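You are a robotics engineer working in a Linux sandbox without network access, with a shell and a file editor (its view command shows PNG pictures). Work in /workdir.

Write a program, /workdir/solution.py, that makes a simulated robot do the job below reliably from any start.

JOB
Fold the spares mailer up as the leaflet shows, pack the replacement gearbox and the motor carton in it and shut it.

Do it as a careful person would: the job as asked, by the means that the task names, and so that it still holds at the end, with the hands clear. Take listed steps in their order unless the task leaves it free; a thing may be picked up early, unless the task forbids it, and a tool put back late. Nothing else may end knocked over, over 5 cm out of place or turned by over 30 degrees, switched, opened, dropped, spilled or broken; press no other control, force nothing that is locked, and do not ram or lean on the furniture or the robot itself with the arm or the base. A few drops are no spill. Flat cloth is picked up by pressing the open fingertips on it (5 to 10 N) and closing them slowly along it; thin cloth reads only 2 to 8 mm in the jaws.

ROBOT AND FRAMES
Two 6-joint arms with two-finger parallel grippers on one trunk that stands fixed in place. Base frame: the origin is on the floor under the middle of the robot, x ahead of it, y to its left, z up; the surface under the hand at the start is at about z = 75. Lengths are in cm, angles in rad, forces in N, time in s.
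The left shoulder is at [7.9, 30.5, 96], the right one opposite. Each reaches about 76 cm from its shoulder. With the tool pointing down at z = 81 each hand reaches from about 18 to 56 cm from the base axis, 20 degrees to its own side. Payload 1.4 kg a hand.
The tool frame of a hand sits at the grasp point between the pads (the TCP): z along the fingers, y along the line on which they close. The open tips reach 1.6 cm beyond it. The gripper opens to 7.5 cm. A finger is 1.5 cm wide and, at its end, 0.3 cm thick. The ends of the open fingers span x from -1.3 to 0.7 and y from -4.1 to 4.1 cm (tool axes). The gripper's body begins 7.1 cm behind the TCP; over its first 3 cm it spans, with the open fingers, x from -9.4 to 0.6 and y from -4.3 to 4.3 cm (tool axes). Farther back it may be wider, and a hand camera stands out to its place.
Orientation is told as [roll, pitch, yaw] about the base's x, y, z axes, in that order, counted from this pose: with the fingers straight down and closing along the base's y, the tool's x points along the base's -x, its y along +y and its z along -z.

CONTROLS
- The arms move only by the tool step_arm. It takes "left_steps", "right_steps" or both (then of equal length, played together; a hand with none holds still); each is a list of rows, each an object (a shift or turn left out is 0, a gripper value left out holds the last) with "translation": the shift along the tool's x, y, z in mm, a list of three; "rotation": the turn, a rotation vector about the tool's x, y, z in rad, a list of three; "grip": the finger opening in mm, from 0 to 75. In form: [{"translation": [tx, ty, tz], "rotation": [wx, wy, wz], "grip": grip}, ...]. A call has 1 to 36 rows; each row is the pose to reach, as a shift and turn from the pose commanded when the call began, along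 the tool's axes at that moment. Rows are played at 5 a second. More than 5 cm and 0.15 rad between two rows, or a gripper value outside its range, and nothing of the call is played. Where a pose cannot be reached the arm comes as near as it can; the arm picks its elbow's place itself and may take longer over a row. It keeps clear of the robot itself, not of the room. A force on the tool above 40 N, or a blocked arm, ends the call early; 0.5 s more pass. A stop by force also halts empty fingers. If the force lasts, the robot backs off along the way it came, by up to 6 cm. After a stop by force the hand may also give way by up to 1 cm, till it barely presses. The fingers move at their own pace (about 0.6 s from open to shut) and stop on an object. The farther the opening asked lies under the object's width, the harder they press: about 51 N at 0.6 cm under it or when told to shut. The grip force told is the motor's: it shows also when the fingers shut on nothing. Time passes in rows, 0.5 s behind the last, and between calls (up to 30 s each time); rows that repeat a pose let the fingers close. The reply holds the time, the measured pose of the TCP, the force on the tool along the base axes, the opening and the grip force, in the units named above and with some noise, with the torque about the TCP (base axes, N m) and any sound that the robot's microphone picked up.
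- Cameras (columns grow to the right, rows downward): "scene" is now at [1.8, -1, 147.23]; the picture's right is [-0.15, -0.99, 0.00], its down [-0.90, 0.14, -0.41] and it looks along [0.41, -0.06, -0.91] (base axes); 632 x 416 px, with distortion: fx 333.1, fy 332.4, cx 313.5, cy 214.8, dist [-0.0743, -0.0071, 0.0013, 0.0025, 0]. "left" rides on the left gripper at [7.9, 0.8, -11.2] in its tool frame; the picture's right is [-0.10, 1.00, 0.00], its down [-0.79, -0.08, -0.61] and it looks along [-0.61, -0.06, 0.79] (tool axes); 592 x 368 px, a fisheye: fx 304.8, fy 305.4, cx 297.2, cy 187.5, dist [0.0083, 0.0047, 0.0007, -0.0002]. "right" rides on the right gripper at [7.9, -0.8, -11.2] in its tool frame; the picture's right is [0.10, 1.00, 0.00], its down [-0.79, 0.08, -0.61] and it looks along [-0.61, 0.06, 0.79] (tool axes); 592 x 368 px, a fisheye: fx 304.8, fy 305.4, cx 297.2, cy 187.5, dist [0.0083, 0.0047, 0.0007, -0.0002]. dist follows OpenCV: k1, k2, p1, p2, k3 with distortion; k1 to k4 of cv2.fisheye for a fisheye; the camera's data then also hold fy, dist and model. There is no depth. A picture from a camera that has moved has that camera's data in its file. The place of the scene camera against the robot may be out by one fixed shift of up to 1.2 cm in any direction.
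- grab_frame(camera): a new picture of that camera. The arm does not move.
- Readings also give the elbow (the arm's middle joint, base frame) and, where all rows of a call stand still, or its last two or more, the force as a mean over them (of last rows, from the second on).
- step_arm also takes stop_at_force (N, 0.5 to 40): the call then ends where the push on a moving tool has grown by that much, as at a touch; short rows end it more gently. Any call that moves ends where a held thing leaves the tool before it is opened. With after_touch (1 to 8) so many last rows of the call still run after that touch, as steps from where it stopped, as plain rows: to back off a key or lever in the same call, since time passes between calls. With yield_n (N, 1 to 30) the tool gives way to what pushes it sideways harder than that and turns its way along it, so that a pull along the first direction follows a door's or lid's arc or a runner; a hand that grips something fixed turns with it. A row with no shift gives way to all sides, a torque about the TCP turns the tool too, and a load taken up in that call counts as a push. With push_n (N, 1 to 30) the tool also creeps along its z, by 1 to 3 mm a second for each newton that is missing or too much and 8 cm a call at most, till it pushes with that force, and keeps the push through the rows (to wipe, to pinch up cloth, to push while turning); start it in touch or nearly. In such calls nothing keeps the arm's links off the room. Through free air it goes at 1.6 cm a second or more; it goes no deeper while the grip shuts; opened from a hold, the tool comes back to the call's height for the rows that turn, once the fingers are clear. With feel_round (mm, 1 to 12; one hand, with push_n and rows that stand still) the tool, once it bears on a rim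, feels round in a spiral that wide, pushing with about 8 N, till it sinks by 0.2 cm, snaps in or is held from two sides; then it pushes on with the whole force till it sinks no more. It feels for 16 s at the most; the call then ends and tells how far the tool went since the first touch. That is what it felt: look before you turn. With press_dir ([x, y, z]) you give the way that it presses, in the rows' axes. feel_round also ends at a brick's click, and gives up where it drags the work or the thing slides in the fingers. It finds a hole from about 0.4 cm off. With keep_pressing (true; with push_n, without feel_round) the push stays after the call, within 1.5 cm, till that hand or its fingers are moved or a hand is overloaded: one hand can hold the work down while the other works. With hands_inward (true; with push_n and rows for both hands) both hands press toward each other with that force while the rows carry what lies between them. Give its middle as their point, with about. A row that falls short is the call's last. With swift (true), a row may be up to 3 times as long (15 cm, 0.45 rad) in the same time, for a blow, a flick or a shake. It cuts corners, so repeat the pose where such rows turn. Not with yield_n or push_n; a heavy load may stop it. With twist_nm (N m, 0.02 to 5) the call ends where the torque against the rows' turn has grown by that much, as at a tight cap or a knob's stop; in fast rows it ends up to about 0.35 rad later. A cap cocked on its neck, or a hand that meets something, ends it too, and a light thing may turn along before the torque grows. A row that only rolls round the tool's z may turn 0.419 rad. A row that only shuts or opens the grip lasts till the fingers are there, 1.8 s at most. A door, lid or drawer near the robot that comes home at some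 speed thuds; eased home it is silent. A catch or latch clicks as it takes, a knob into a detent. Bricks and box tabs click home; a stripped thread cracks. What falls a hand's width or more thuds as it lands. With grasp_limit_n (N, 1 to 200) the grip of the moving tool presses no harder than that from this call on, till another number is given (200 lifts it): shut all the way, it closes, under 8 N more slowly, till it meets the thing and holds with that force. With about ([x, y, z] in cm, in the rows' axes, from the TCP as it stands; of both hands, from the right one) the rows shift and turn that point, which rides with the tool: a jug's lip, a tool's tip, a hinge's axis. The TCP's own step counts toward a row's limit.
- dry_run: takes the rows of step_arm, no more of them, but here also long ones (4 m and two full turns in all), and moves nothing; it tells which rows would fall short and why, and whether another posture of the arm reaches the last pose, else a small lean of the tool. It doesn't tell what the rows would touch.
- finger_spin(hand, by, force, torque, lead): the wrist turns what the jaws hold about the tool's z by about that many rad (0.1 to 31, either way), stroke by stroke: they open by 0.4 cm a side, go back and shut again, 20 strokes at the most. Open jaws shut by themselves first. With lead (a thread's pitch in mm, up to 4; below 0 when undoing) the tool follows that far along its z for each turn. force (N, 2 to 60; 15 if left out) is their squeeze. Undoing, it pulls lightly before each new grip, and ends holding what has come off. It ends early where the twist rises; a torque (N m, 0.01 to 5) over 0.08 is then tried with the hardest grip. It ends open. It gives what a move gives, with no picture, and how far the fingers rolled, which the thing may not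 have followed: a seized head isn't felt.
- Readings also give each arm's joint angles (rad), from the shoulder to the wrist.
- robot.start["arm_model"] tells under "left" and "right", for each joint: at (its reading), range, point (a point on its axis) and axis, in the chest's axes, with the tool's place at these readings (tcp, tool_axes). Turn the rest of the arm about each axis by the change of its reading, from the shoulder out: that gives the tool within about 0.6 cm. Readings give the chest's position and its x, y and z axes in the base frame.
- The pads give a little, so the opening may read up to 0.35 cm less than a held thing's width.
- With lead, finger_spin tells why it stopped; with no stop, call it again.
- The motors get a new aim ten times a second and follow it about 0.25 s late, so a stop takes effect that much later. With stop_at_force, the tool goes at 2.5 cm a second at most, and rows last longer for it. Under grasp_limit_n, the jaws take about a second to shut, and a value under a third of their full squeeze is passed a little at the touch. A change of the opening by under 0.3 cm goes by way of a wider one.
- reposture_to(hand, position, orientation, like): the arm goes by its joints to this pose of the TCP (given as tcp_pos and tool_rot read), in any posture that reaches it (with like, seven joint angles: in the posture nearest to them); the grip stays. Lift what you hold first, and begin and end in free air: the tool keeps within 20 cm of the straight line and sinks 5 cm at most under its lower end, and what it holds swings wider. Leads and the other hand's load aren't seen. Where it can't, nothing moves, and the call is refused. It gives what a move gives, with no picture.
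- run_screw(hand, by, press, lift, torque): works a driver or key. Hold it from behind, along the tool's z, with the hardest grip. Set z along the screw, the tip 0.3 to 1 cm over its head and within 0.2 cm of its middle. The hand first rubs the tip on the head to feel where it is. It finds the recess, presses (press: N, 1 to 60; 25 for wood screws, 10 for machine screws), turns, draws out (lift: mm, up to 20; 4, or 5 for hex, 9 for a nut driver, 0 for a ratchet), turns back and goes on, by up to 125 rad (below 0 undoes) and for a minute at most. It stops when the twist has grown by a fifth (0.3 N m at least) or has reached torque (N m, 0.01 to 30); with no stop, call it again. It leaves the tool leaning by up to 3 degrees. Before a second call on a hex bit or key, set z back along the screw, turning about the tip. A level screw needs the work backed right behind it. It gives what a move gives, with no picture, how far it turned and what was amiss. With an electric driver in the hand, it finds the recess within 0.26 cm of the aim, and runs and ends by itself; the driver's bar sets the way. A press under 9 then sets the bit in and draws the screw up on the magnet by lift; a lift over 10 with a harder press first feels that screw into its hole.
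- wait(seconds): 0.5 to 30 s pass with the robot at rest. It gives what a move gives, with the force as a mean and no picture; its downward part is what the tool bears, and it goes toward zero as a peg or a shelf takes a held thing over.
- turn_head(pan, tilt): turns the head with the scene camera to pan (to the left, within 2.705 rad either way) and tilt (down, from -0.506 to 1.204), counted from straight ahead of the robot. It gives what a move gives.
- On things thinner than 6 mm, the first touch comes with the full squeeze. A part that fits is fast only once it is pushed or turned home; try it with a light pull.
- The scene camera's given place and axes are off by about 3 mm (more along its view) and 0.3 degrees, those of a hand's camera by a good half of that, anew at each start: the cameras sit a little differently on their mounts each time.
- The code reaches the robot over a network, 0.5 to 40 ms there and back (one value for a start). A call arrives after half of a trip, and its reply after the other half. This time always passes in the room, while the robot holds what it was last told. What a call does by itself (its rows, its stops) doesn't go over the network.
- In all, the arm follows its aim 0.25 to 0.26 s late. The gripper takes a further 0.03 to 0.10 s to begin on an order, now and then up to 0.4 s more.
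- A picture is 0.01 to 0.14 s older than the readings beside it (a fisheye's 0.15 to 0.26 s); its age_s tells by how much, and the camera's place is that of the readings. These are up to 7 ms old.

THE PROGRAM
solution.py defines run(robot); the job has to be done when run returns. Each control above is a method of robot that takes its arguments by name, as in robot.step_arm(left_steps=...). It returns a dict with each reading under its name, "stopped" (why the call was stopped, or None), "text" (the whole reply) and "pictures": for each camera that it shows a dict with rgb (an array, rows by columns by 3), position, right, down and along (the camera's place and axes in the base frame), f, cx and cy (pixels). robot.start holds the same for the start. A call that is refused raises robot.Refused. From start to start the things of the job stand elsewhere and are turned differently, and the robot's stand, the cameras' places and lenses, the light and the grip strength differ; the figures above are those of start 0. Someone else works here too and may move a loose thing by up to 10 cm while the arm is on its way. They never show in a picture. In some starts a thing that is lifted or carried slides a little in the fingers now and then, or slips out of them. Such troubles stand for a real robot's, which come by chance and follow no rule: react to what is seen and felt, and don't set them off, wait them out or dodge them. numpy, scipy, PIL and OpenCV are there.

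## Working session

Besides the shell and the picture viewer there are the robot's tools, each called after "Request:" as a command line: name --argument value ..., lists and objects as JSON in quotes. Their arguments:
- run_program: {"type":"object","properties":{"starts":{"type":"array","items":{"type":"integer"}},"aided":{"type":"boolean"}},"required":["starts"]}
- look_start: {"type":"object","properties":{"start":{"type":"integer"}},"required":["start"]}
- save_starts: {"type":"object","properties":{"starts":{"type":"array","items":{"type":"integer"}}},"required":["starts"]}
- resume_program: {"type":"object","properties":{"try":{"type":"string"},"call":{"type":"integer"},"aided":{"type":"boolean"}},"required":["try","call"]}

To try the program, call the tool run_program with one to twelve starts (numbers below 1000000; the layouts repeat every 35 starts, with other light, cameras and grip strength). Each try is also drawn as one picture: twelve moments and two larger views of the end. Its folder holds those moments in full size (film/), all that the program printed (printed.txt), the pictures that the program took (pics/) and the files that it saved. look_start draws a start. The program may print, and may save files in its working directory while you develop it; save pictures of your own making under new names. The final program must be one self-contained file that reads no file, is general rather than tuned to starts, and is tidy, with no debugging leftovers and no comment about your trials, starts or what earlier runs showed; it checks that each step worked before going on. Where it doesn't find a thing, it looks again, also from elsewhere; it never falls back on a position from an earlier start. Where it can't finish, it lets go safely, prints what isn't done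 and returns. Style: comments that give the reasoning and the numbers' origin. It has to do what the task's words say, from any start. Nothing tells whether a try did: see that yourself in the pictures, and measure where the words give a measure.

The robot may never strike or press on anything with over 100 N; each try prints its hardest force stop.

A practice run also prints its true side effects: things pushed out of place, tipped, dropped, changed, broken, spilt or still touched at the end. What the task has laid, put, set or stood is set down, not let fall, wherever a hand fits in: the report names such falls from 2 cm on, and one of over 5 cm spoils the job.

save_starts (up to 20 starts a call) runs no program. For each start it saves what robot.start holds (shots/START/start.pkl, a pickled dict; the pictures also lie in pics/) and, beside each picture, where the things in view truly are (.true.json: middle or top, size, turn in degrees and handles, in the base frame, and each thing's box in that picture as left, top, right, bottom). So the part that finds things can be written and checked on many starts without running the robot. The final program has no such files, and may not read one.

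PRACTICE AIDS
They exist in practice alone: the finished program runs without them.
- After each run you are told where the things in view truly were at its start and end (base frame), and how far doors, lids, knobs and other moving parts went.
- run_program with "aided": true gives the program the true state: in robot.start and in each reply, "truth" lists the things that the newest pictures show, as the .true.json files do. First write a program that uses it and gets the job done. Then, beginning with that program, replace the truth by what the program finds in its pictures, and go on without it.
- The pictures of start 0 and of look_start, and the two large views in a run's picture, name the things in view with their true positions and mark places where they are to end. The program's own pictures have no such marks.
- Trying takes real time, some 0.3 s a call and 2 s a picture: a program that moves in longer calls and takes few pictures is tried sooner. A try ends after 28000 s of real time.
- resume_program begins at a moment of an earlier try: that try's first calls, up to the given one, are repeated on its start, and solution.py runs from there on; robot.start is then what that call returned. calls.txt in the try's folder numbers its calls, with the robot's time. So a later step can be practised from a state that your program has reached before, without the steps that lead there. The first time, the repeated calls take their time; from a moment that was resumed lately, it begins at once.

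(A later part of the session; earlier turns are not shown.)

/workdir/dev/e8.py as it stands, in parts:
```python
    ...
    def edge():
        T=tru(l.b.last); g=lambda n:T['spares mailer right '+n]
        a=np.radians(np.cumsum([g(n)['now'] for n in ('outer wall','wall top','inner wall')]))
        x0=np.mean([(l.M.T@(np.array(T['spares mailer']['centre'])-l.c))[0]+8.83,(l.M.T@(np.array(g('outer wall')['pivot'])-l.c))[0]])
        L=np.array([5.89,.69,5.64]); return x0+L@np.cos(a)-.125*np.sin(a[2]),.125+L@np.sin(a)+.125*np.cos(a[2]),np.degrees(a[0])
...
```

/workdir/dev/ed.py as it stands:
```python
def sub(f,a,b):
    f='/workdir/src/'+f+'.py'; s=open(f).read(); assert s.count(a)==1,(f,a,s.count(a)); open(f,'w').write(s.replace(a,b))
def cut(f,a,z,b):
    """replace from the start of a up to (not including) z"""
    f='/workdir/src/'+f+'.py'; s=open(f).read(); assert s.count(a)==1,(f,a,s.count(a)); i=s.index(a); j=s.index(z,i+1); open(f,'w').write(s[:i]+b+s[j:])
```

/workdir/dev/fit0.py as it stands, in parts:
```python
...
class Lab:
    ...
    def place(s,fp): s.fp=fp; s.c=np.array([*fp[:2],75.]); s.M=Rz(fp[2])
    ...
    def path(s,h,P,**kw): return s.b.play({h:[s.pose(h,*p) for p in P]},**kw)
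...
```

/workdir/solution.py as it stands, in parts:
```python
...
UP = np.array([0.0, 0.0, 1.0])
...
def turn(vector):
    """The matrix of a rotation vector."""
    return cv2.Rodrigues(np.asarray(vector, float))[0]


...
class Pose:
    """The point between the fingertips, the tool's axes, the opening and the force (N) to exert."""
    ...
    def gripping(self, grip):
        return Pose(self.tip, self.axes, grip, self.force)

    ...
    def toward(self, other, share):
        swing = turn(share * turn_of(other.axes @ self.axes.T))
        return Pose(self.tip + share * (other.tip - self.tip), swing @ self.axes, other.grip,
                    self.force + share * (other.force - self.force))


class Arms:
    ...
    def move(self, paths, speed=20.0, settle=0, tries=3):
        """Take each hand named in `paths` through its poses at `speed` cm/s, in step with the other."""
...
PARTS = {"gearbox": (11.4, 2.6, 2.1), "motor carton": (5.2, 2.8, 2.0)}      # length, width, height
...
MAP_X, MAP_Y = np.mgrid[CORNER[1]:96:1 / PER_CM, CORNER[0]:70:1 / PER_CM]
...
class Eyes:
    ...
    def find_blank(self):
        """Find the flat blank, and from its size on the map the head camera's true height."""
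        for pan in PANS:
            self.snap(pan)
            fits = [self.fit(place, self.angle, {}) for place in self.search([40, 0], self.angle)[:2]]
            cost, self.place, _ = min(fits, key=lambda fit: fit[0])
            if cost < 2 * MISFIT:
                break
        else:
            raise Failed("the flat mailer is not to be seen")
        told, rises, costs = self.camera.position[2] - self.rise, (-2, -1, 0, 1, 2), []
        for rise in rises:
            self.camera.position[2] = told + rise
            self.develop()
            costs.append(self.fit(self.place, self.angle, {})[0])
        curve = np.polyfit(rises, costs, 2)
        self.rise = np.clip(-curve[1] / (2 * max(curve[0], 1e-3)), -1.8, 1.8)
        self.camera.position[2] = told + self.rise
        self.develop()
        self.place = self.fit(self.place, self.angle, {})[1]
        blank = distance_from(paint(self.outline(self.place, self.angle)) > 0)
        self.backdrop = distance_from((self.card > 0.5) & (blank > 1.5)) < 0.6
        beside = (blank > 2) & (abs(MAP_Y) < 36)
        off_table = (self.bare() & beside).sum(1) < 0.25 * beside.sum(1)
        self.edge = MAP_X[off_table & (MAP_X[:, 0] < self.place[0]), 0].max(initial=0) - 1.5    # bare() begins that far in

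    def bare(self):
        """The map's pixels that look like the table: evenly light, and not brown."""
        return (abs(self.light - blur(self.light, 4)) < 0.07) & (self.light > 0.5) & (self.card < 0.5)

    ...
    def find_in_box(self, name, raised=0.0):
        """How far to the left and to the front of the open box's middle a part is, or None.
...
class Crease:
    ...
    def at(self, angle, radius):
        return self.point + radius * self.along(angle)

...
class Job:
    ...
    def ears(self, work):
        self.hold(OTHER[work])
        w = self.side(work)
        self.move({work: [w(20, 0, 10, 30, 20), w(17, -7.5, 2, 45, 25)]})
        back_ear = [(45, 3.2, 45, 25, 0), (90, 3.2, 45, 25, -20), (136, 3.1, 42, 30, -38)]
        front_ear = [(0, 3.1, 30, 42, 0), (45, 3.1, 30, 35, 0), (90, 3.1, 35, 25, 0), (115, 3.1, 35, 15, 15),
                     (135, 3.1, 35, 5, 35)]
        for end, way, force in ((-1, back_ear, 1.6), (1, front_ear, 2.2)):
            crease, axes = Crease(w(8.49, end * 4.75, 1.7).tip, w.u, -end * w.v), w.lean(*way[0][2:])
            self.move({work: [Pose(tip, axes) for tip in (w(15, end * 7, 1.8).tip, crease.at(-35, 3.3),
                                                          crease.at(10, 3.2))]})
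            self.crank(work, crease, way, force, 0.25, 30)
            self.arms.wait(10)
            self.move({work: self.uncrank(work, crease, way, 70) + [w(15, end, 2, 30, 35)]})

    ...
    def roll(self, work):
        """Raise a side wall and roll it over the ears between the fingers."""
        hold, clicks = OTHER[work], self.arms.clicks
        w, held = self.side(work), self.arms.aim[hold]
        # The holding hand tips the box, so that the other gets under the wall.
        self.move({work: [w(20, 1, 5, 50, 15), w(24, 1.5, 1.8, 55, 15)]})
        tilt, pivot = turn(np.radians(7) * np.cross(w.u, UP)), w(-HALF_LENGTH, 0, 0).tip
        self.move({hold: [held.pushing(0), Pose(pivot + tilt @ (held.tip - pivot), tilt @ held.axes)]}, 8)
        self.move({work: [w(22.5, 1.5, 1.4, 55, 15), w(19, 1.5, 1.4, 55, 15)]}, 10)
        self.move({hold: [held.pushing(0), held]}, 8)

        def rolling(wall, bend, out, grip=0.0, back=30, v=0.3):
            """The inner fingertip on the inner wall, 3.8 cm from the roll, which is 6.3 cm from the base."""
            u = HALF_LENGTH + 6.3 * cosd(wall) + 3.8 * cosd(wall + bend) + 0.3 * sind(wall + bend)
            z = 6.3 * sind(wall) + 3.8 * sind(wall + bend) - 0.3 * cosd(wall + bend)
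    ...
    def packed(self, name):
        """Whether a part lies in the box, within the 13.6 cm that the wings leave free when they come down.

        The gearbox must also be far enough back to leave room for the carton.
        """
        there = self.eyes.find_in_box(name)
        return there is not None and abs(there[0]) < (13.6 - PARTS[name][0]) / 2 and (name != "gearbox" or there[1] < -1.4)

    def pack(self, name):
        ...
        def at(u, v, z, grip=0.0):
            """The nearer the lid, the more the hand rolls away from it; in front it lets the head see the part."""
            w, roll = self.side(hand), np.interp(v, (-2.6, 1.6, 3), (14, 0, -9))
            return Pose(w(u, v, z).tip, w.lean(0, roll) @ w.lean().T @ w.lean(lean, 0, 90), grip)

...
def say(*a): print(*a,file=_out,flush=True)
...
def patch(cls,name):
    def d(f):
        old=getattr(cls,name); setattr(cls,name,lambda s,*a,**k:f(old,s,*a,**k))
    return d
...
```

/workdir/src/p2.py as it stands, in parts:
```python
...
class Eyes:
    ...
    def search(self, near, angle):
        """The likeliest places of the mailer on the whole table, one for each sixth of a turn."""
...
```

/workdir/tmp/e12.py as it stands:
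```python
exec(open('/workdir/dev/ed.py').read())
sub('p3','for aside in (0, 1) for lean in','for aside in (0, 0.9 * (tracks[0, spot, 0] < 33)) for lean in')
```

View /workdir/tmp/m.png

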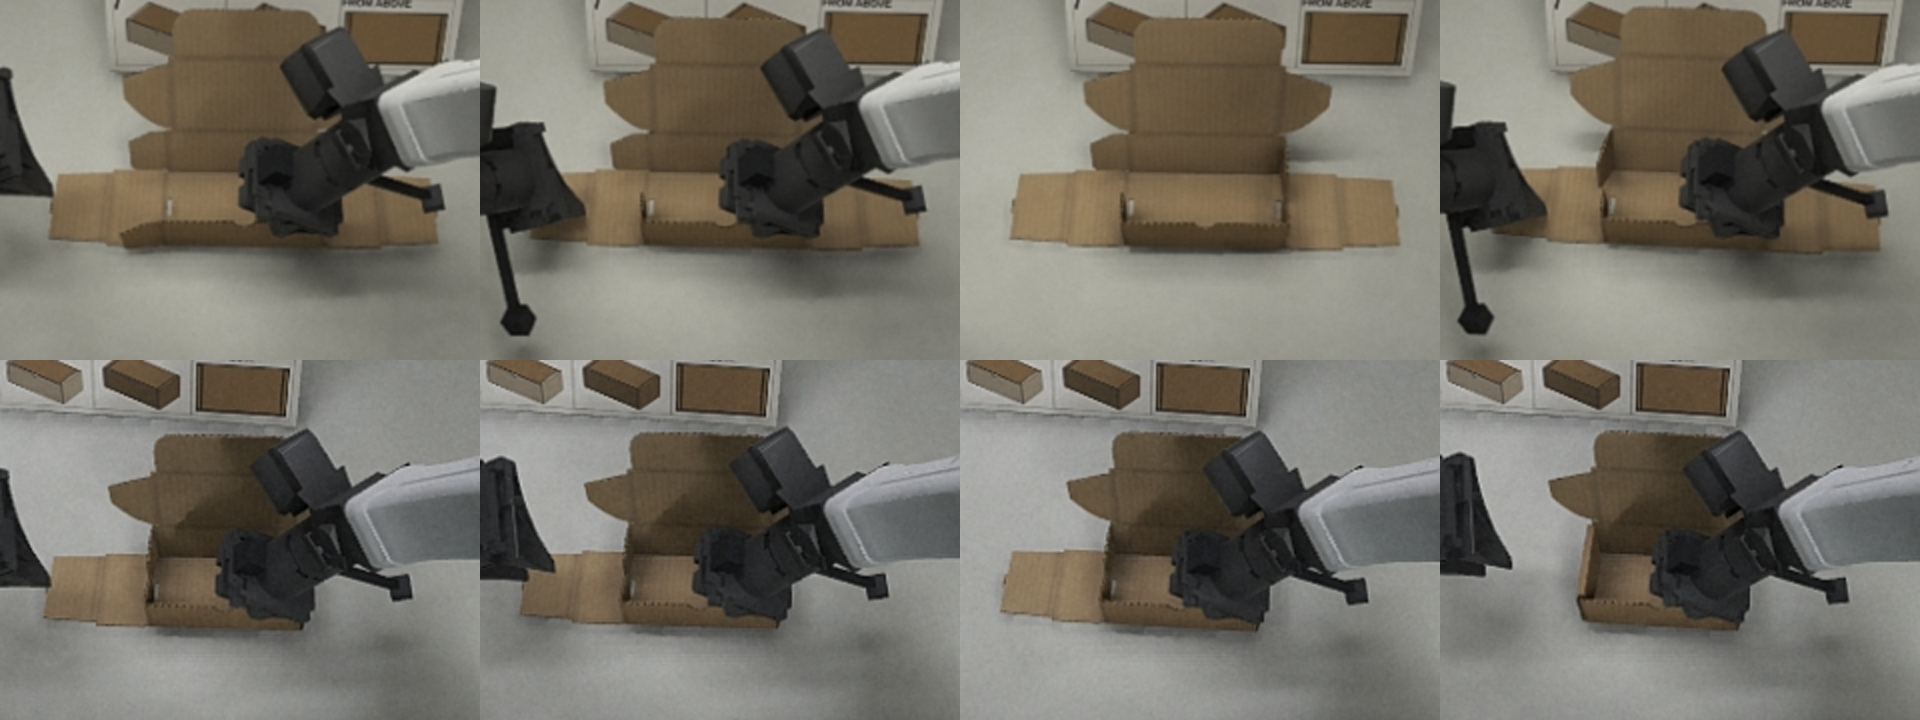

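```bash
cd /workdir && python3 - <<'E'
import re,glob,numpy as np
o=[]
for r in sorted(glob.glob('runs/05[4-8]*')):
    L=open(r+'/log.txt').read().split('\n')
    for i,l in enumerate(L):
        m=re.search(r'ears\+\d+: [LR]\[(.*?)\]',l)
        if m and 'crank' in L[i+1]:
            p=np.array(m[1].split(),float); q=np.array(re.search(r'[LR]\[(.*?)\]',L[i+1])[1].split(),float)
            o.append((np.sign(p[1]),np.hypot(p[0]-8.49,abs(p[1])-4.75),np.hypot(q[0]-8.49,abs(q[1])-4.75),p[2]))
            if p[1]<0 and r[5:8]=='057': print(re.sub(' +',' ',l)[:120])
o=np.array(o); np.set_printoptions(precision=2,suppress=True)
for s in (-1,1): print(s,np.percentile(o[o[:,0]==s,1:],[0,5,50,95,100],axis=0).T)
E
grep -h "kink_lid+17" -A1 runs/058*/log.txt | grep -B1 "kink_lid+20" | grep "+17" | sed 's/\([^ ]\)  */\1 /g'; grep -h "kink_lid+20" runs/05[5-7]*/log.txt | sed 's/.*|//; s/M.* t[0-9]*//' | tr '\n' ';'
```

```text
216 ears+9: R[12. -4.7 1.7]F[0 1 0]w0.00 | B=86 rbe=17
270 ears+9: L[12.2 -5.1 1.7]F[-1 1 0]w0.00 | B=79 lbe=13
190 ears+9: L[12.5 -5.5 2.2]F[-2 1 -2]w0.00 | lbe=11
247 ears+9: R[12.4 -5.3 1.9]F[-2 1 -1]w0.00 | B=77 rbe=12
197 ears+9: R[11.9 -4.9 1.8]F[0 1 0]w0.00 | rbe=17
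252 ears+9: L[12.3 -5.1 2. ]F[-2 0 -1]w0.00 | B=77 lbe=16
227 ears+9: L[12.5 -5.3 2. ]F[-2 0 -2]w0.00 | lbe=12
283 ears+9: R[12.3 -5.3 1.9]F[-1 1 0]w0.00 | B=78 rbe=12
202 ears+9: R[12.1 -4.9 1.7]F[0 1 0]w0.00 | B=87 rbe=18
257 ears+9: L[12.2 -5. 1.8]F[-1 1 -1]w0.00 | B=83 lbe=15
213 ears+9: L[11.8 -5. 1.7]F[1 1 1]w0.00 | B=86 lbe=17
268 ears+9: R[12.1 -5.1 1.8]F[-1 0 0]w0.00 | M[42.2, 2.3, 75.2] -89.0 t0 B=77 rbe=13
208 ears+9: R[12. -5.1 1.8]F[0 1 0]w0.00 | M[42.0, 3.4, 75.2] -88.0 t0 rbe=17
264 ears+9: L[12.2 -5.3 1.9]F[-1 1 0]w0.00 | B=79 lbe=14
198 ears+9: R[11.9 -4.8 1.8]F[-1 0 0]w0.00 | B=86 rbe=18
254 ears+9: L[12.2 -5.1 2. ]F[-2 0 -1]w0.00 | M[42.1, 0.1, 75.2] -91.0 t0 B=80 lbe=14
-1 [[3.31 3.41 3.62 3.96 4.08]
 [2.94 3.03 3.26 3.6  3.81]
 [1.4  1.6  1.8  2.   2.2 ]]
1 [[2.91 3.01 3.21 3.32 3.51]
 [2.5  2.68 2.85 3.1  3.37]
 [1.1  1.2  1.4  1.6  1.8 ]]
93 kink_lid+17: R[19.6 -0.1 12.3]F[-5 0 -2]w0.00 | 
107 kink_lid+17: L[19.7 -0.1 12.1]F[-5 0 0]w0.00 | 
95 kink_lid+17: L[19.4 -0. 12.1]F[-5 0 0]w0.00 | 
77 kink_lid+17: L[17.5 -0.3 11.8]F[-1 0 1]w0.00 | 
120 kink_lid+17: L[19.3 -0.1 12.1]F[-5 0 -1]w0.00 | 
173 kink_lid+17: R[19.7 -0.2 12.2]F[-5 0 0]w0.00 | 
94 kink_lid+17: R[19.5 -0.1 12.2]F[-5 0 0]w0.00 | 
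121 kink_lid+17: L[19.6 -0.2 12. ]F[-5 0 0]w0.00 | 
100 kink_lid+17: R[19.5 -0.1 12. ]F[-5 0 -1]w0.00 | 
113 kink_lid+17: L[19.6 -0.1 12.1]F[-5 0 0]w0.00 | 
98 kink_lid+17: R[19.8 0. 12.1]F[-5 0 0]w0.00 | 
113 kink_lid+17: L[19.7 -0.1 12.1]F[-5 0 0]w0.00 | 
80 kink_lid+17: L[19.4 -0.1 12.1]F[-5 0 -1]w0.00 | 
 B=0 LID=15 T=1; B=0 LID=15 T=1; B=-0 LID=14 T=1; B=-0 LID=15 T=1; B=-0 LID=15 T=1; B=0 LID=14 T=1; B=0 LID=15 T=1; B=0 LID=14 T=1; B=-0 LID=15 T=1; B=0 LID=14 T=1; B=0 LID=16 T=1; B=-0 LID=15 T=1; B=0 LID=15 T=1; B=0 LID=14 T=1; B=0 LID=16 T=1; B=-0 LID=14 T=1; B=0 LID=14 T=1; B=-0 LID=15 T=1; B=0 LID=14 T=1; B=-0 LID=15 T=1; B=0 LID=15 T=1; B=-0 LID=14 T=1; B=-0 LID=14 T=1; B=0 LID=15 T=1; B=0 LID=14 T=1; B=-0 LID=12 T=1; B=0 LID=14 T=1; B=-0 LID=14 T=1; B=0 LID=15 T=1; B=0 LID=15 T=1; B=0 LID=14 T=1; B=0 LID=15 T=1;
```

```bash
cd /workdir && python3 - <<'E'
exec(open('dev/ed.py').read())
sub('p3',"""            self.move({work: [Pose(tip, axes) for tip in (w(15, end * 7, 1.8).tip, crease.at(-35, 3.3),
                                                          crease.at(10, 3.2))]})
""","""            v = 6.8 if end > 0 else -7.8        # further out at the back, where the wall sags
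            tips = w(15, v, 1.8).tip, w(11.1, v, 1.7).tip, crease.at(10, 3.1)
            self.move({work: [Pose(tip, axes) for tip in tips]})
""")
sub('p3',"turn(np.radians(7) * np.cross(w.u, UP))","turn(np.radians(9) * np.cross(w.u, UP))")
sub('p2',"""        self.edge = MAP_X[off_table & (MAP_X[:, 0] < self.place[0]), 0].max(initial=0) - 1.5    # bare() begins that far in
""","""        # The table only looks bare from 1.5 cm inside its edge.
        self.edge = MAP_X[off_table & (MAP_X[:, 0] < self.place[0]), 0].max(initial=0) - 1.5
""")
sub('p3',"""        there = self.eyes.find_in_box(name)
        return there is not None and abs(there[0]) < (13.6 - PARTS[name][0]) / 2 and (name != "gearbox" or there[1] < -1.4)
""","""        there, spare = self.eyes.find_in_box(name), (13.6 - PARTS[name][0]) / 2
        return there is not None and abs(there[0]) < spare and (name != "gearbox" or there[1] < -1.4)
""")
E
awk 'length>120{print FILENAME":"FNR": "length}' src/*.py; cat dev/mk3.sh
cat > dev/fault.py <<'E'

_F={}
@patch(Job,'carry')
def _(old,s,hand,path,*a,**k):
    f=sys._getframe(2); st=s.arms.robot.start
    kind=int(round(st['left_tcp_pos'][0]*100))%12
    name=f.f_locals.get('name'); part=('gearbox','motor carton')[kind%2]; at=f.f_locals.get('at'); how=kind//2
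    if not _F and name==part and at:
        cutp=None
        if len(path)==8 and how in (0,1,2,3): cutp={0:(path[:3],path[3:]),1:(path[:5],path[5:]),2:(path[:6]+[at(4,4,8.3)],path[6:]),3:(path,path[-1:])}[how]
        if len(path)==3 and how in (4,5): cutp={4:(path[:1],path[1:]),5:(path[:1]+[path[0].toward(path[1],.6)],path[1:])}[how]
        if cutp:
            _F[1]=1; say('   ! INJECT',part,how); s.move({hand:cutp[0]},*a,settle=1); p=s.arms.aim[hand]; s.move({hand:p.gripping(3.6)},settle=2); s.move({hand:p},settle=2); s.move({hand:cutp[1]},*a,settle=1)
    return old(s,hand,path,*a,**k)
E
dev/mk3.sh; cat dev/fault.py >> solution.py; python3 -c "import solution"
```

```text
#!/bin/bash
cd /workdir; cat src/p1.py src/p2.py src/p3.py dev/spy.py "$@" > solution.py; python3 -m py_compile solution.py; date
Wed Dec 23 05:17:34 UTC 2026
```

Request:
run_program --starts '[70,71,72,74,75,76,77,79,81,82,85,86]' --aided true

```text
start 70: the program ran to its end; ended at 640 s after 360 calls; force stops 0; side effects: none; picture: runs/059_start70/film.png
truly, at the start (base frame, cm): spares mailer middle [33.2, -15.6, 75.1], turned 154.0 degrees; replacement gearbox middle [44.2, 22.8, 76.0], turned -78.0 degrees; spares mailer inside top [33.1, -16.0, 75.3], turned 154.0 degrees; motor carton middle [33.6, -43.9, 76.0], turned -156.0 degrees; spares mailer tuck flap middle [23.7, -35.5, 75.1], turned to -0.0 degrees (shut 90.0, open 0.0); spares mailer lid middle [26.7, -29.2, 75.1], turned to -0.0 degrees (shut 90.0, open 0.0); spares mailer left lid wing middle [35.6, -33.4, 75.1], turned to 0.0 degrees (shut 90.0, open 0.0); spares mailer right lid wing middle [17.9, -24.9, 75.1], turned to 0.0 degrees (shut 90.0, open 0.0); spares mailer back wall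 middle [29.9, -22.5, 75.1], turned to -0.0 degrees (shut 90.0, open 0.0); spares mailer left back ear middle [39.5, -26.8, 75.1], turned to 0.0 degrees (shut 90.0, open 0.0); spares mailer right back ear middle [20.5, -17.8, 75.1], turned to 0.0 degrees (shut 90.0, open 0.0); clipboard middle [40.5, 71.0, 75.9], turned -84.0 degrees
truly, at the end (base frame, cm): spares mailer middle [41.6, 1.5, 75.1], turned -175.0 degrees; replacement gearbox middle [41.9, -0.6, 76.3], turned -174.0 degrees; spares mailer inside top [41.6, 1.1, 75.3], turned -175.0 degrees; spares mailer front wall middle [41.2, 6.0, 78.1], turned to 91.3 degrees (shut 90.0, open 0.0); spares mailer tuck flap middle [41.2, 5.7, 78.0], turned to 85.7 degrees (shut 90.0, open 0.0); spares mailer right wall top middle [33.1, 0.8, 81.1], turned to 79.0 degrees (shut 90.0, open 0.0); spares mailer lid middle [41.6, 1.2, 80.8], turned to 93.6 degrees (shut 90.0, open 0.0); spares mailer right inner wall middle [33.4, 0.8, 78.3], turned to 100.1 degrees (shut 90.0, open 0.0); spares mailer right outer wall middle [32.7, 0.7, 78.1], turned to 89.6 degrees (shut 90.0, open 0.0); spares mailer right lid wing middle [34.0, 0.5, 78.7], turned to 93.0 degrees (shut 90.0, open 0.0); spares mailer right back ear middle [33.3, -1.9, 78.0], turned to 89.4 degrees (shut 90.0, open 0.0); spares mailer back wall middle [41.9, -3.2, 78.1], turned to 89.3 degrees (shut 90.0, open 0.0); spares mailer left front ear middle [49.8, 4.7, 77.9], turned to 89.4 degrees (shut 90.0, open 0.0); spares mailer left wall top middle [50.1, 2.2, 81.1], turned to 79.0 degrees (shut 90.0, open 0.0)
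truly, parts that move: spares mailer tuck flap turns from 90 (shut) to 0 (open) degrees: -0 at the start, -1.9 to 119.2 on the way, 85.7 at the end; spares mailer lid turns from 90 (shut) to 0 (open) degrees: -0 at the start, -7.5 to 103.2 on the way, 93.6 at the end; spares mailer left lid wing turns from 90 (shut) to 0 (open) degrees: 0 at the start, 0 to 163.2 on the way, 95.8 at the end; spares mailer right lid wing turns from 90 (shut) to 0 (open) degrees: 0 at the start, 0 to 160.3 on the way, 93 at the end; spares mailer back wall turns from 90 (shut) to 0 (open) degrees: -0 at the start, -0 to 142.4 on the way, 89.3 at the end; spares mailer left back ear turns from 90 (shut) to 0 (open) degrees: 0 at the start, -13.1 to 141.8 on the way, 89.4 at the end; spares mailer right back ear turns from 90 (shut) to 0 (open) degrees: 0 at the start, -13.1 to 145.5 on the way, 89.4 at the end; spares mailer left outer wall turns from 90 (shut) to 0 (open) degrees: -0 at the start, -0.1 to 90.4 on the way, 89.6 at the end
The mailer is folded, packed and shut.

start 71: the program ran to its end; ended at 622 s after 343 calls; force stops 0; side effects: none; picture: runs/059_start71/film.png
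truly, at the start (base frame, cm): spares mailer middle [46.6, 8.8, 75.1], turned -93.0 degrees; replacement gearbox middle [57.3, 32.6, 76.0], turned 154.0 degrees; spares mailer inside top [47.0, 8.7, 75.3], turned -93.0 degrees; motor carton middle [53.3, -35.0, 76.0], turned 53.0 degrees; spares mailer right front ear middle [38.6, -1.3, 75.1], turned to -0.0 degrees (shut 90.0, open 0.0); spares mailer right inner wall middle [45.6, -9.5, 75.1], turned to -0.0 degrees (shut 90.0, open 0.0); spares mailer right wall top middle [45.8, -6.3, 75.1], turned to -0.0 degrees (shut 90.0, open 0.0); spares mailer right outer wall middle [45.9, -3.0, 75.1], turned to -0.0 degrees (shut 90.0, open 0.0); spares mailer front wall middle [39.0, 9.2, 75.1], turned to 0.0 degrees (shut 90.0, open 0.0); spares mailer right back ear middle [53.5, -2.1, 75.1], turned to 0.0 degrees (shut 90.0, open 0.0); spares mailer left inner wall middle [47.6, 27.0, 75.1], turned to -0.0 degrees (shut 90.0, open 0.0); spares mailer back wall middle [54.2, 8.3, 75.1], turned to -0.0 degrees (shut 90.0, open 0.0); spares mailer left front ear middle [39.8, 19.7, 75.1], turned to -0.0 degrees (shut 90.0, open 0.0); packing box middle [3.0, 73.0, 79.0], turned 3.0 degrees; spares mailer right lid wing middle [61.0, -1.9, 75.1], turned to 0.0 degrees (shut 90.0, open 0.0); spares mailer left wall top middle [47.4, 23.8, 75.1], turned to -0.0 degrees (shut 90.0, open 0.0)
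truly, at the end (base frame, cm): replacement gearbox middle [41.9, -0.6, 76.3], turned 0.0 degrees; spares mailer inside top [41.7, 2.1, 75.3], turned -180.0 degrees; spares mailer right wall top middle [33.1, 2.4, 81.1], turned to 78.1 degrees (shut 90.0, open 0.0); spares mailer front wall middle [41.6, 7.1, 78.1], turned to 91.3 degrees (shut 90.0, open 0.0); spares mailer right inner wall middle [33.5, 2.5, 78.3], turned to 101.0 degrees (shut 90.0, open 0.0); spares mailer right outer wall middle [32.8, 2.4, 78.1], turned to 89.6 degrees (shut 90.0, open 0.0); spares mailer right lid wing middle [34.2, 2.1, 78.7], turned to 95.2 degrees (shut 90.0, open 0.0); spares mailer lid middle [41.7, 2.3, 80.8], turned to 93.6 degrees (shut 90.0, open 0.0); spares mailer right back ear middle [33.2, -0.2, 78.0], turned to 89.4 degrees (shut 90.0, open 0.0); spares mailer back wall middle [41.7, -2.2, 78.1], turned to 89.3 degrees (shut 90.0, open 0.0)
truly, parts that move: spares mailer right front ear turns from 90 (shut) to 0 (open) degrees: -0 at the start, -21.2 to 150.4 on the way, 89.4 at the end; spares mailer right inner wall turns from 90 (shut) to 0 (open) degrees: -0 at the start, -0 to 111.1 on the way, 101 at the end; spares mailer right wall top turns from 90 (shut) to 0 (open) degrees: -0 at the start, -0 to 94.9 on the way, 78.1 at the end; spares mailer right outer wall turns from 90 (shut) to 0 (open) degrees: -0 at the start, -1 to 90.4 on the way, 89.6 at the end; spares mailer front wall turns from 90 (shut) to 0 (open) degrees: 0 at the start, 0 to 145.8 on the way, 91.3 at the end; spares mailer right back ear turns from 90 (shut) to 0 (open) degrees: 0 at the start, -11.3 to 148.5 on the way, 89.4 at the end; spares mailer left inner wall turns from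 90 (shut) to 0 (open) degrees: -0 at the start, -0 to 108.8 on the way, 101 at the end; spares mailer back wall turns from 90 (shut) to 0 (open) degrees: -0 at the start, -0.1 to 141.6 on the way, 89.3 at the end
The mailer is folded, packed and shut.

start 72: the program ran to its end; ended at 834 s after 468 calls; force stops 0; side effects: none; picture: runs/059_start72/film.png
truly, at the start (base frame, cm): spares mailer middle [46.0, -7.8, 75.1], turned -12.0 degrees; replacement gearbox middle [43.7, 30.2, 76.0], turned -153.0 degrees; spares mailer inside top [46.1, -7.4, 75.3], turned -12.0 degrees; motor carton middle [50.8, -25.0, 76.0], turned 167.0 degrees; spares mailer left front ear middle [34.2, -13.0, 75.1], turned to -0.0 degrees (shut 90.0, open 0.0); spares mailer left lid wing middle [39.4, 8.9, 75.1], turned to 0.0 degrees (shut 90.0, open 0.0); spares mailer front wall middle [44.5, -15.2, 75.1], turned to 0.0 degrees (shut 90.0, open 0.0); spares mailer left back ear middle [37.2, 1.6, 75.1], turned to 0.0 degrees (shut 90.0, open 0.0); spares mailer left outer wall middle [34.4, -5.4, 75.1], turned to -0.0 degrees (shut 90.0, open 0.0); spares mailer left wall top middle [31.2, -4.8, 75.1], turned to -0.0 degrees (shut 90.0, open 0.0); spares mailer left inner wall middle [28.1, -4.2, 75.1], turned to -0.0 degrees (shut 90.0, open 0.0); spares mailer lid middle [49.0, 6.9, 75.1], turned to -0.0 degrees (shut 90.0, open 0.0); spares mailer tuck flap middle [50.4, 13.9, 75.1], turned to -0.0 degrees (shut 90.0, open 0.0); spares mailer right front ear middle [54.8, -17.2, 75.1], turned to -0.0 degrees (shut 90.0, open 0.0); spares mailer back wall middle [47.5, -0.3, 75.1], turned to -0.0 degrees (shut 90.0, open 0.0); spares mailer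 right outer wall middle [57.6, -10.2, 75.1], turned to -0.0 degrees (shut 90.0, open 0.0)
truly, at the end (base frame, cm): spares mailer middle [43.3, 25.1, 75.1], turned 171.0 degrees; replacement gearbox middle [42.4, 21.8, 76.6], turned -9.0 degrees; spares mailer inside top [43.2, 24.7, 75.3], turned 171.0 degrees; spares mailer right lid wing middle [35.2, 25.0, 84.8], turned to 83.7 degrees (shut 90.0, open 0.0); spares mailer tuck flap middle [43.3, 25.4, 89.6], turned to 78.7 degrees (shut 90.0, open 0.0); spares mailer right wall top middle [34.9, 26.4, 81.0], turned to 93.2 degrees (shut 90.0, open 0.0); spares mailer lid middle [42.7, 21.7, 85.4], turned to 13.1 degrees (shut 90.0, open 0.0); spares mailer right front ear middle [35.3, 29.0, 77.9], turned to 89.4 degrees (shut 90.0, open 0.0); spares mailer right outer wall middle [34.5, 26.5, 78.1], turned to 89.6 degrees (shut 90.0, open 0.0); spares mailer right inner wall middle [35.2, 26.4, 78.1], turned to 86.1 degrees (shut 90.0, open 0.0); spares mailer right back ear middle [34.5, 23.9, 77.9], turned to 89.4 degrees (shut 90.0, open 0.0); spares mailer front wall middle [44.0, 29.6, 78.1], turned to 91.3 degrees (shut 90.0, open 0.0); spares mailer left lid wing middle [50.4, 22.6, 84.8], turned to 96.0 degrees (shut 90.0, open 0.0); spares mailer back wall middle [42.6, 20.6, 78.1], turned to 91.3 degrees (shut 90.0, open 0.0); spares mailer left wall top middle [51.7, 23.8, 81.1], turned to 80.4 degrees (shut 90.0, open 0.0); spares mailer left outer wall middle [52.0, 23.7, 78.1], turned to 89.6 degrees (shut 90.0, open 0.0)
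truly, parts that move: spares mailer left front ear turns from 90 (shut) to 0 (open) degrees: -0 at the start, -19.8 to 154.2 on the way, 89.4 at the end; spares mailer left lid wing turns from 90 (shut) to 0 (open) degrees: 0 at the start, 0 to 164.3 on the way, 96 at the end; spares mailer front wall turns from 90 (shut) to 0 (open) degrees: 0 at the start, 0 to 145.2 on the way, 91.3 at the end; spares mailer left back ear turns from 90 (shut) to 0 (open) degrees: 0 at the start, -18.3 to 133.2 on the way, 89.4 at the end; spares mailer left outer wall turns from 90 (shut) to 0 (open) degrees: -0 at the start, -0 to 90.5 on the way, 89.6 at the end; spares mailer left wall top turns from 90 (shut) to 0 (open) degrees: -0 at the start, -0 to 95.8 on the way, 80.4 at the end; spares mailer left inner wall turns from 90 (shut) to 0 (open) degrees: -0 at the start, -0 to 110.4 on the way, 98.8 at the end; spares mailer lid turns from 90 (shut) to 0 (open) degrees: -0 at the start, -9.4 to 39.4 on the way, 13.1 at the end
Could not shut the lid: a pose is out of reach.
Not done either: nothing else

start 74: the program ran to its end; ended at 604 s after 334 calls; force stops 0; side effects: none; picture: runs/059_start74/film.png
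truly, at the start (base frame, cm): spares mailer middle [46.8, 17.5, 75.1], turned -99.0 degrees; replacement gearbox middle [51.3, 46.2, 76.0], turned -50.0 degrees; spares mailer inside top [47.2, 17.4, 75.3], turned -99.0 degrees; motor carton middle [57.0, -23.5, 76.0], turned 174.0 degrees; spares mailer front wall middle [39.3, 18.7, 75.1], turned to 0.0 degrees (shut 90.0, open 0.0); spares mailer left front ear middle [41.2, 29.1, 75.1], turned to -0.0 degrees (shut 90.0, open 0.0); spares mailer left outer wall middle [48.7, 29.1, 75.1], turned to -0.0 degrees (shut 90.0, open 0.0); spares mailer left wall top middle [49.2, 32.4, 75.1], turned to -0.0 degrees (shut 90.0, open 0.0); spares mailer right front ear middle [37.8, 8.3, 75.1], turned to -0.0 degrees (shut 90.0, open 0.0); spares mailer left inner wall middle [49.8, 35.5, 75.1], turned to -0.0 degrees (shut 90.0, open 0.0); spares mailer left back ear middle [55.9, 26.6, 75.1], turned to 0.0 degrees (shut 90.0, open 0.0); spares mailer back wall middle [54.3, 16.3, 75.1], turned to -0.0 degrees (shut 90.0, open 0.0); spares mailer right outer wall middle [44.9, 5.8, 75.1], turned to -0.0 degrees (shut 90.0, open 0.0); spares mailer right wall top middle [44.4, 2.6, 75.1], turned to -0.0 degrees (shut 90.0, open 0.0); spares mailer right back ear middle [52.5, 5.9, 75.1], turned to 0.0 degrees (shut 90.0, open 0.0); spares mailer right inner wall middle [43.9, -0.6, 75.1], turned to -0.0 degrees (shut 90.0, open 0.0)
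truly, at the end (base frame, cm): spares mailer middle [40.6, 2.9, 75.1], turned 180.0 degrees; replacement gearbox middle [40.6, 0.7, 76.3], turned -180.0 degrees; spares mailer inside top [40.6, 2.5, 75.3], turned 180.0 degrees; spares mailer right front ear middle [32.1, 5.5, 77.9], turned to 89.4 degrees (shut 90.0, open 0.0); spares mailer right wall top middle [32.1, 2.9, 81.1], turned to 78.4 degrees (shut 90.0, open 0.0); spares mailer front wall middle [40.6, 7.5, 78.1], turned to 91.3 degrees (shut 90.0, open 0.0); spares mailer tuck flap middle [40.6, 7.2, 78.0], turned to 85.8 degrees (shut 90.0, open 0.0); spares mailer right inner wall middle [32.5, 2.9, 78.3], turned to 100.8 degrees (shut 90.0, open 0.0); spares mailer right outer wall middle [31.8, 2.9, 78.1], turned to 89.6 degrees (shut 90.0, open 0.0); spares mailer right lid wing middle [33.0, 2.6, 78.7], turned to 93.9 degrees (shut 90.0, open 0.0); spares mailer lid middle [40.6, 2.7, 80.8], turned to 93.6 degrees (shut 90.0, open 0.0); spares mailer right back ear middle [32.1, 0.3, 78.0], turned to 89.4 degrees (shut 90.0, open 0.0); spares mailer back wall middle [40.6, -1.8, 78.1], turned to 89.3 degrees (shut 90.0, open 0.0)
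truly, parts that move: spares mailer front wall turns from 90 (shut) to 0 (open) degrees: 0 at the start, 0 to 145.5 on the way, 91.3 at the end; spares mailer left front ear turns from 90 (shut) to 0 (open) degrees: -0 at the start, -20.4 to 146.5 on the way, 89.3 at the end; spares mailer left outer wall turns from 90 (shut) to 0 (open) degrees: -0 at the start, -0 to 90.4 on the way, 89.6 at the end; spares mailer left wall top turns from 90 (shut) to 0 (open) degrees: -0 at the start, -0 to 94.8 on the way, 78.3 at the end; spares mailer right front ear turns from 90 (shut) to 0 (open) degrees: -0 at the start, -20.4 to 149 on the way, 89.4 at the end; spares mailer left inner wall turns from 90 (shut) to 0 (open) degrees: -0 at the start, -0 to 110.5 on the way, 100.9 at the end; spares mailer left back ear turns from 90 (shut) to 0 (open) degrees: 0 at the start, -11.4 to 148.9 on the way, 89.5 at the end; spares mailer back wall turns from 90 (shut) to 0 (open) degrees: -0 at the start, -0 to 141.7 on the way, 89.3 at the end
The mailer is folded, packed and shut.

start 75: the program ran to its end; ended at 643 s after 359 calls; force stops 0; side effects: none; picture: runs/059_start75/film.png
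truly, at the start (base frame, cm): spares mailer middle [47.5, 0.9, 75.1], turned -53.0 degrees; replacement gearbox middle [46.3, 30.6, 76.0], turned 145.0 degrees; spares mailer inside top [47.8, 1.1, 75.3], turned -53.0 degrees; motor carton middle [49.5, -35.0, 76.0], turned -99.0 degrees; spares mailer left inner wall middle [36.5, 15.5, 75.1], turned to -0.0 degrees (shut 90.0, open 0.0); spares mailer left wall top middle [38.4, 12.9, 75.1], turned to -0.0 degrees (shut 90.0, open 0.0); spares mailer left front ear middle [35.3, 4.8, 75.1], turned to -0.0 degrees (shut 90.0, open 0.0); spares mailer left outer wall middle [40.4, 10.3, 75.1], turned to -0.0 degrees (shut 90.0, open 0.0); spares mailer front wall middle [41.5, -3.7, 75.1], turned to 0.0 degrees (shut 90.0, open 0.0); spares mailer left back ear middle [47.1, 13.7, 75.1], turned to 0.0 degrees (shut 90.0, open 0.0); spares mailer right front ear middle [47.9, -12.0, 75.1], turned to -0.0 degrees (shut 90.0, open 0.0); spares mailer left lid wing middle [53.6, 17.8, 75.1], turned to 0.0 degrees (shut 90.0, open 0.0); spares mailer back wall middle [53.6, 5.5, 75.1], turned to -0.0 degrees (shut 90.0, open 0.0); spares mailer right outer wall middle [54.6, -8.5, 75.1], turned to -0.0 degrees (shut 90.0, open 0.0); spares mailer right wall top middle [56.6, -11.2, 75.1], turned to -0.0 degrees (shut 90.0, open 0.0); spares mailer right inner wall middle [58.5, -13.7, 75.1], turned to -0.0 degrees (shut 90.0, open 0.0)
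truly, at the end (base frame, cm): spares mailer middle [41.1, 1.6, 75.1], turned -179.0 degrees; replacement gearbox middle [41.4, -0.8, 76.3], turned 4.0 degrees; spares mailer inside top [41.1, 1.2, 75.3], turned -179.0 degrees; spares mailer front wall middle [41.0, 6.3, 78.1], turned to 89.1 degrees (shut 90.0, open 0.0); spares mailer right wall top middle [32.6, 1.5, 81.1], turned to 79.8 degrees (shut 90.0, open 0.0); spares mailer right lid wing middle [33.5, 1.3, 78.7], turned to 93.4 degrees (shut 90.0, open 0.0); spares mailer right outer wall middle [32.3, 1.5, 78.1], turned to 89.6 degrees (shut 90.0, open 0.0); spares mailer lid middle [41.1, 1.6, 80.8], turned to 91.7 degrees (shut 90.0, open 0.0); spares mailer back wall middle [41.2, -2.9, 78.1], turned to 91.3 degrees (shut 90.0, open 0.0)
truly, parts that move: spares mailer left inner wall turns from 90 (shut) to 0 (open) degrees: -0 at the start, -0 to 106 on the way, 97.9 at the end; spares mailer left wall top turns from 90 (shut) to 0 (open) degrees: -0 at the start, -0 to 93.4 on the way, 81.4 at the end; spares mailer left front ear turns from 90 (shut) to 0 (open) degrees: -0 at the start, -27.2 to 147.3 on the way, 89.3 at the end; spares mailer left outer wall turns from 90 (shut) to 0 (open) degrees: -0 at the start, -1.4 to 90.5 on the way, 89.6 at the end; spares mailer front wall turns from 90 (shut) to 0 (open) degrees: 0 at the start, 0 to 147.9 on the way, 89.1 at the end; spares mailer left back ear turns from 90 (shut) to 0 (open) degrees: 0 at the start, -17.3 to 150.9 on the way, 89.4 at the end; spares mailer right front ear turns from 90 (shut) to 0 (open) degrees: -0 at the start, -27.2 to 148.3 on the way, 89.4 at the end; spares mailer left lid wing turns from 90 (shut) to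 0 (open) degrees: 0 at the start, 0 to 164.4 on the way, 96.4 at the end
The mailer is folded, packed and shut.

start 76: the program ran to its end; ended at 692 s after 456 calls; force stops 0; side effects: none; picture: runs/059_start76/film.png
truly, at the start (base frame, cm): spares mailer middle [47.6, -5.0, 75.1], turned -65.0 degrees; replacement gearbox middle [59.5, 19.9, 76.0], turned -18.0 degrees; spares mailer inside top [47.9, -4.8, 75.3], turned -65.0 degrees; motor carton middle [41.7, -31.9, 76.0], turned -96.0 degrees; spares mailer front wall middle [40.7, -8.3, 75.1], turned to 0.0 degrees (shut 90.0, open 0.0); spares mailer right front ear middle [45.4, -17.7, 75.1], turned to -0.0 degrees (shut 90.0, open 0.0); spares mailer left front ear middle [36.3, 1.3, 75.1], turned to -0.0 degrees (shut 90.0, open 0.0); spares mailer right outer wall middle [52.6, -15.7, 75.1], turned to -0.0 degrees (shut 90.0, open 0.0); spares mailer left outer wall middle [42.5, 5.7, 75.1], turned to -0.0 degrees (shut 90.0, open 0.0); spares mailer right wall top middle [54.1, -18.6, 75.1], turned to -0.0 degrees (shut 90.0, open 0.0); spares mailer left wall top middle [41.1, 8.6, 75.1], turned to -0.0 degrees (shut 90.0, open 0.0); spares mailer right inner wall middle [55.4, -21.5, 75.1], turned to -0.0 degrees (shut 90.0, open 0.0); spares mailer back wall middle [54.4, -1.7, 75.1], turned to -0.0 degrees (shut 90.0, open 0.0); spares mailer left inner wall middle [39.7, 11.5, 75.1], turned to -0.0 degrees (shut 90.0, open 0.0); packing box middle [-2.0, 58.0, 79.0], turned 3.0 degrees; spares mailer right back ear middle [58.8, -11.3, 75.1], turned to 0.0 degrees (shut 90.0, open 0.0)
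truly, at the end (base frame, cm): spares mailer middle [42.7, 0.1, 75.1], turned -92.0 degrees; replacement gearbox middle [39.7, 0.7, 76.3], turned -96.0 degrees; spares mailer inside top [43.1, 0.1, 75.3], turned -92.0 degrees; motor carton middle [42.2, -37.0, 76.0], turned 0.0 degrees; spares mailer right wall top middle [42.4, -8.4, 81.1], turned to 79.4 degrees (shut 90.0, open 0.0); spares mailer right lid wing middle [46.7, -7.4, 85.7], turned to 98.1 degrees (shut 90.0, open 0.0); spares mailer left wall top middle [43.1, 8.7, 81.1], turned to 88.2 degrees (shut 90.0, open 0.0); spares mailer left lid wing middle [47.3, 7.2, 85.7], turned to 101.3 degrees (shut 90.0, open 0.0); spares mailer left front ear middle [40.3, 8.8, 78.0], turned to 89.3 degrees (shut 90.0, open 0.0); spares mailer right front ear middle [39.6, -8.3, 78.0], turned to 89.3 degrees (shut 90.0, open 0.0); spares mailer right outer wall middle [42.3, -8.7, 78.1], turned to 89.6 degrees (shut 90.0, open 0.0); spares mailer left outer wall middle [43.1, 9.0, 78.1], turned to 89.5 degrees (shut 90.0, open 0.0); spares mailer right inner wall middle [42.4, -8.0, 78.3], turned to 99.8 degrees (shut 90.0, open 0.0); spares mailer left inner wall middle [43.1, 8.3, 78.2], turned to 91.1 degrees (shut 90.0, open 0.0); spares mailer right back ear middle [45.4, -8.5, 78.2], turned to 89.3 degrees (shut 90.0, open 0.0); spares mailer left back ear middle [46.2, 8.5, 78.2], turned to 89.4 degrees (shut 90.0, open 0.0)
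truly, parts that move: spares mailer front wall turns from 90 (shut) to 0 (open) degrees: 0 at the start, 0 to 143.5 on the way, 86.8 at the end; spares mailer right front ear turns from 90 (shut) to 0 (open) degrees: -0 at the start, -14.7 to 138.2 on the way, 89.3 at the end; spares mailer left front ear turns from 90 (shut) to 0 (open) degrees: -0 at the start, -14.7 to 150.4 on the way, 89.3 at the end; spares mailer right outer wall turns from 90 (shut) to 0 (open) degrees: -0 at the start, -0 to 90.4 on the way, 89.6 at the end; spares mailer left outer wall turns from 90 (shut) to 0 (open) degrees: -0 at the start, -0.2 to 90.5 on the way, 89.5 at the end; spares mailer right wall top turns from 90 (shut) to 0 (open) degrees: -0 at the start, -0 to 91.5 on the way, 79.4 at the end; spares mailer left wall top turns from 90 (shut) to 0 (open) degrees: -0 at the start, -0 to 90.7 on the way, 88.2 at the end; spares mailer right inner wall turns from 90 (shut) to 0 (open) degrees: -0 at the start, -0 to 110.5 on the way, 99.8 at the end
Could not pack the gearbox: the gearbox is not to be seen.
Not done either: pack the motor carton, see that the gearbox still lies clear of the wings, fold the tuck flap, lower the lid, shut the lid

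start 77: the program ran to its end; ended at 614 s after 350 calls; force stops 0; side effects: none; picture: runs/059_start77/film.png
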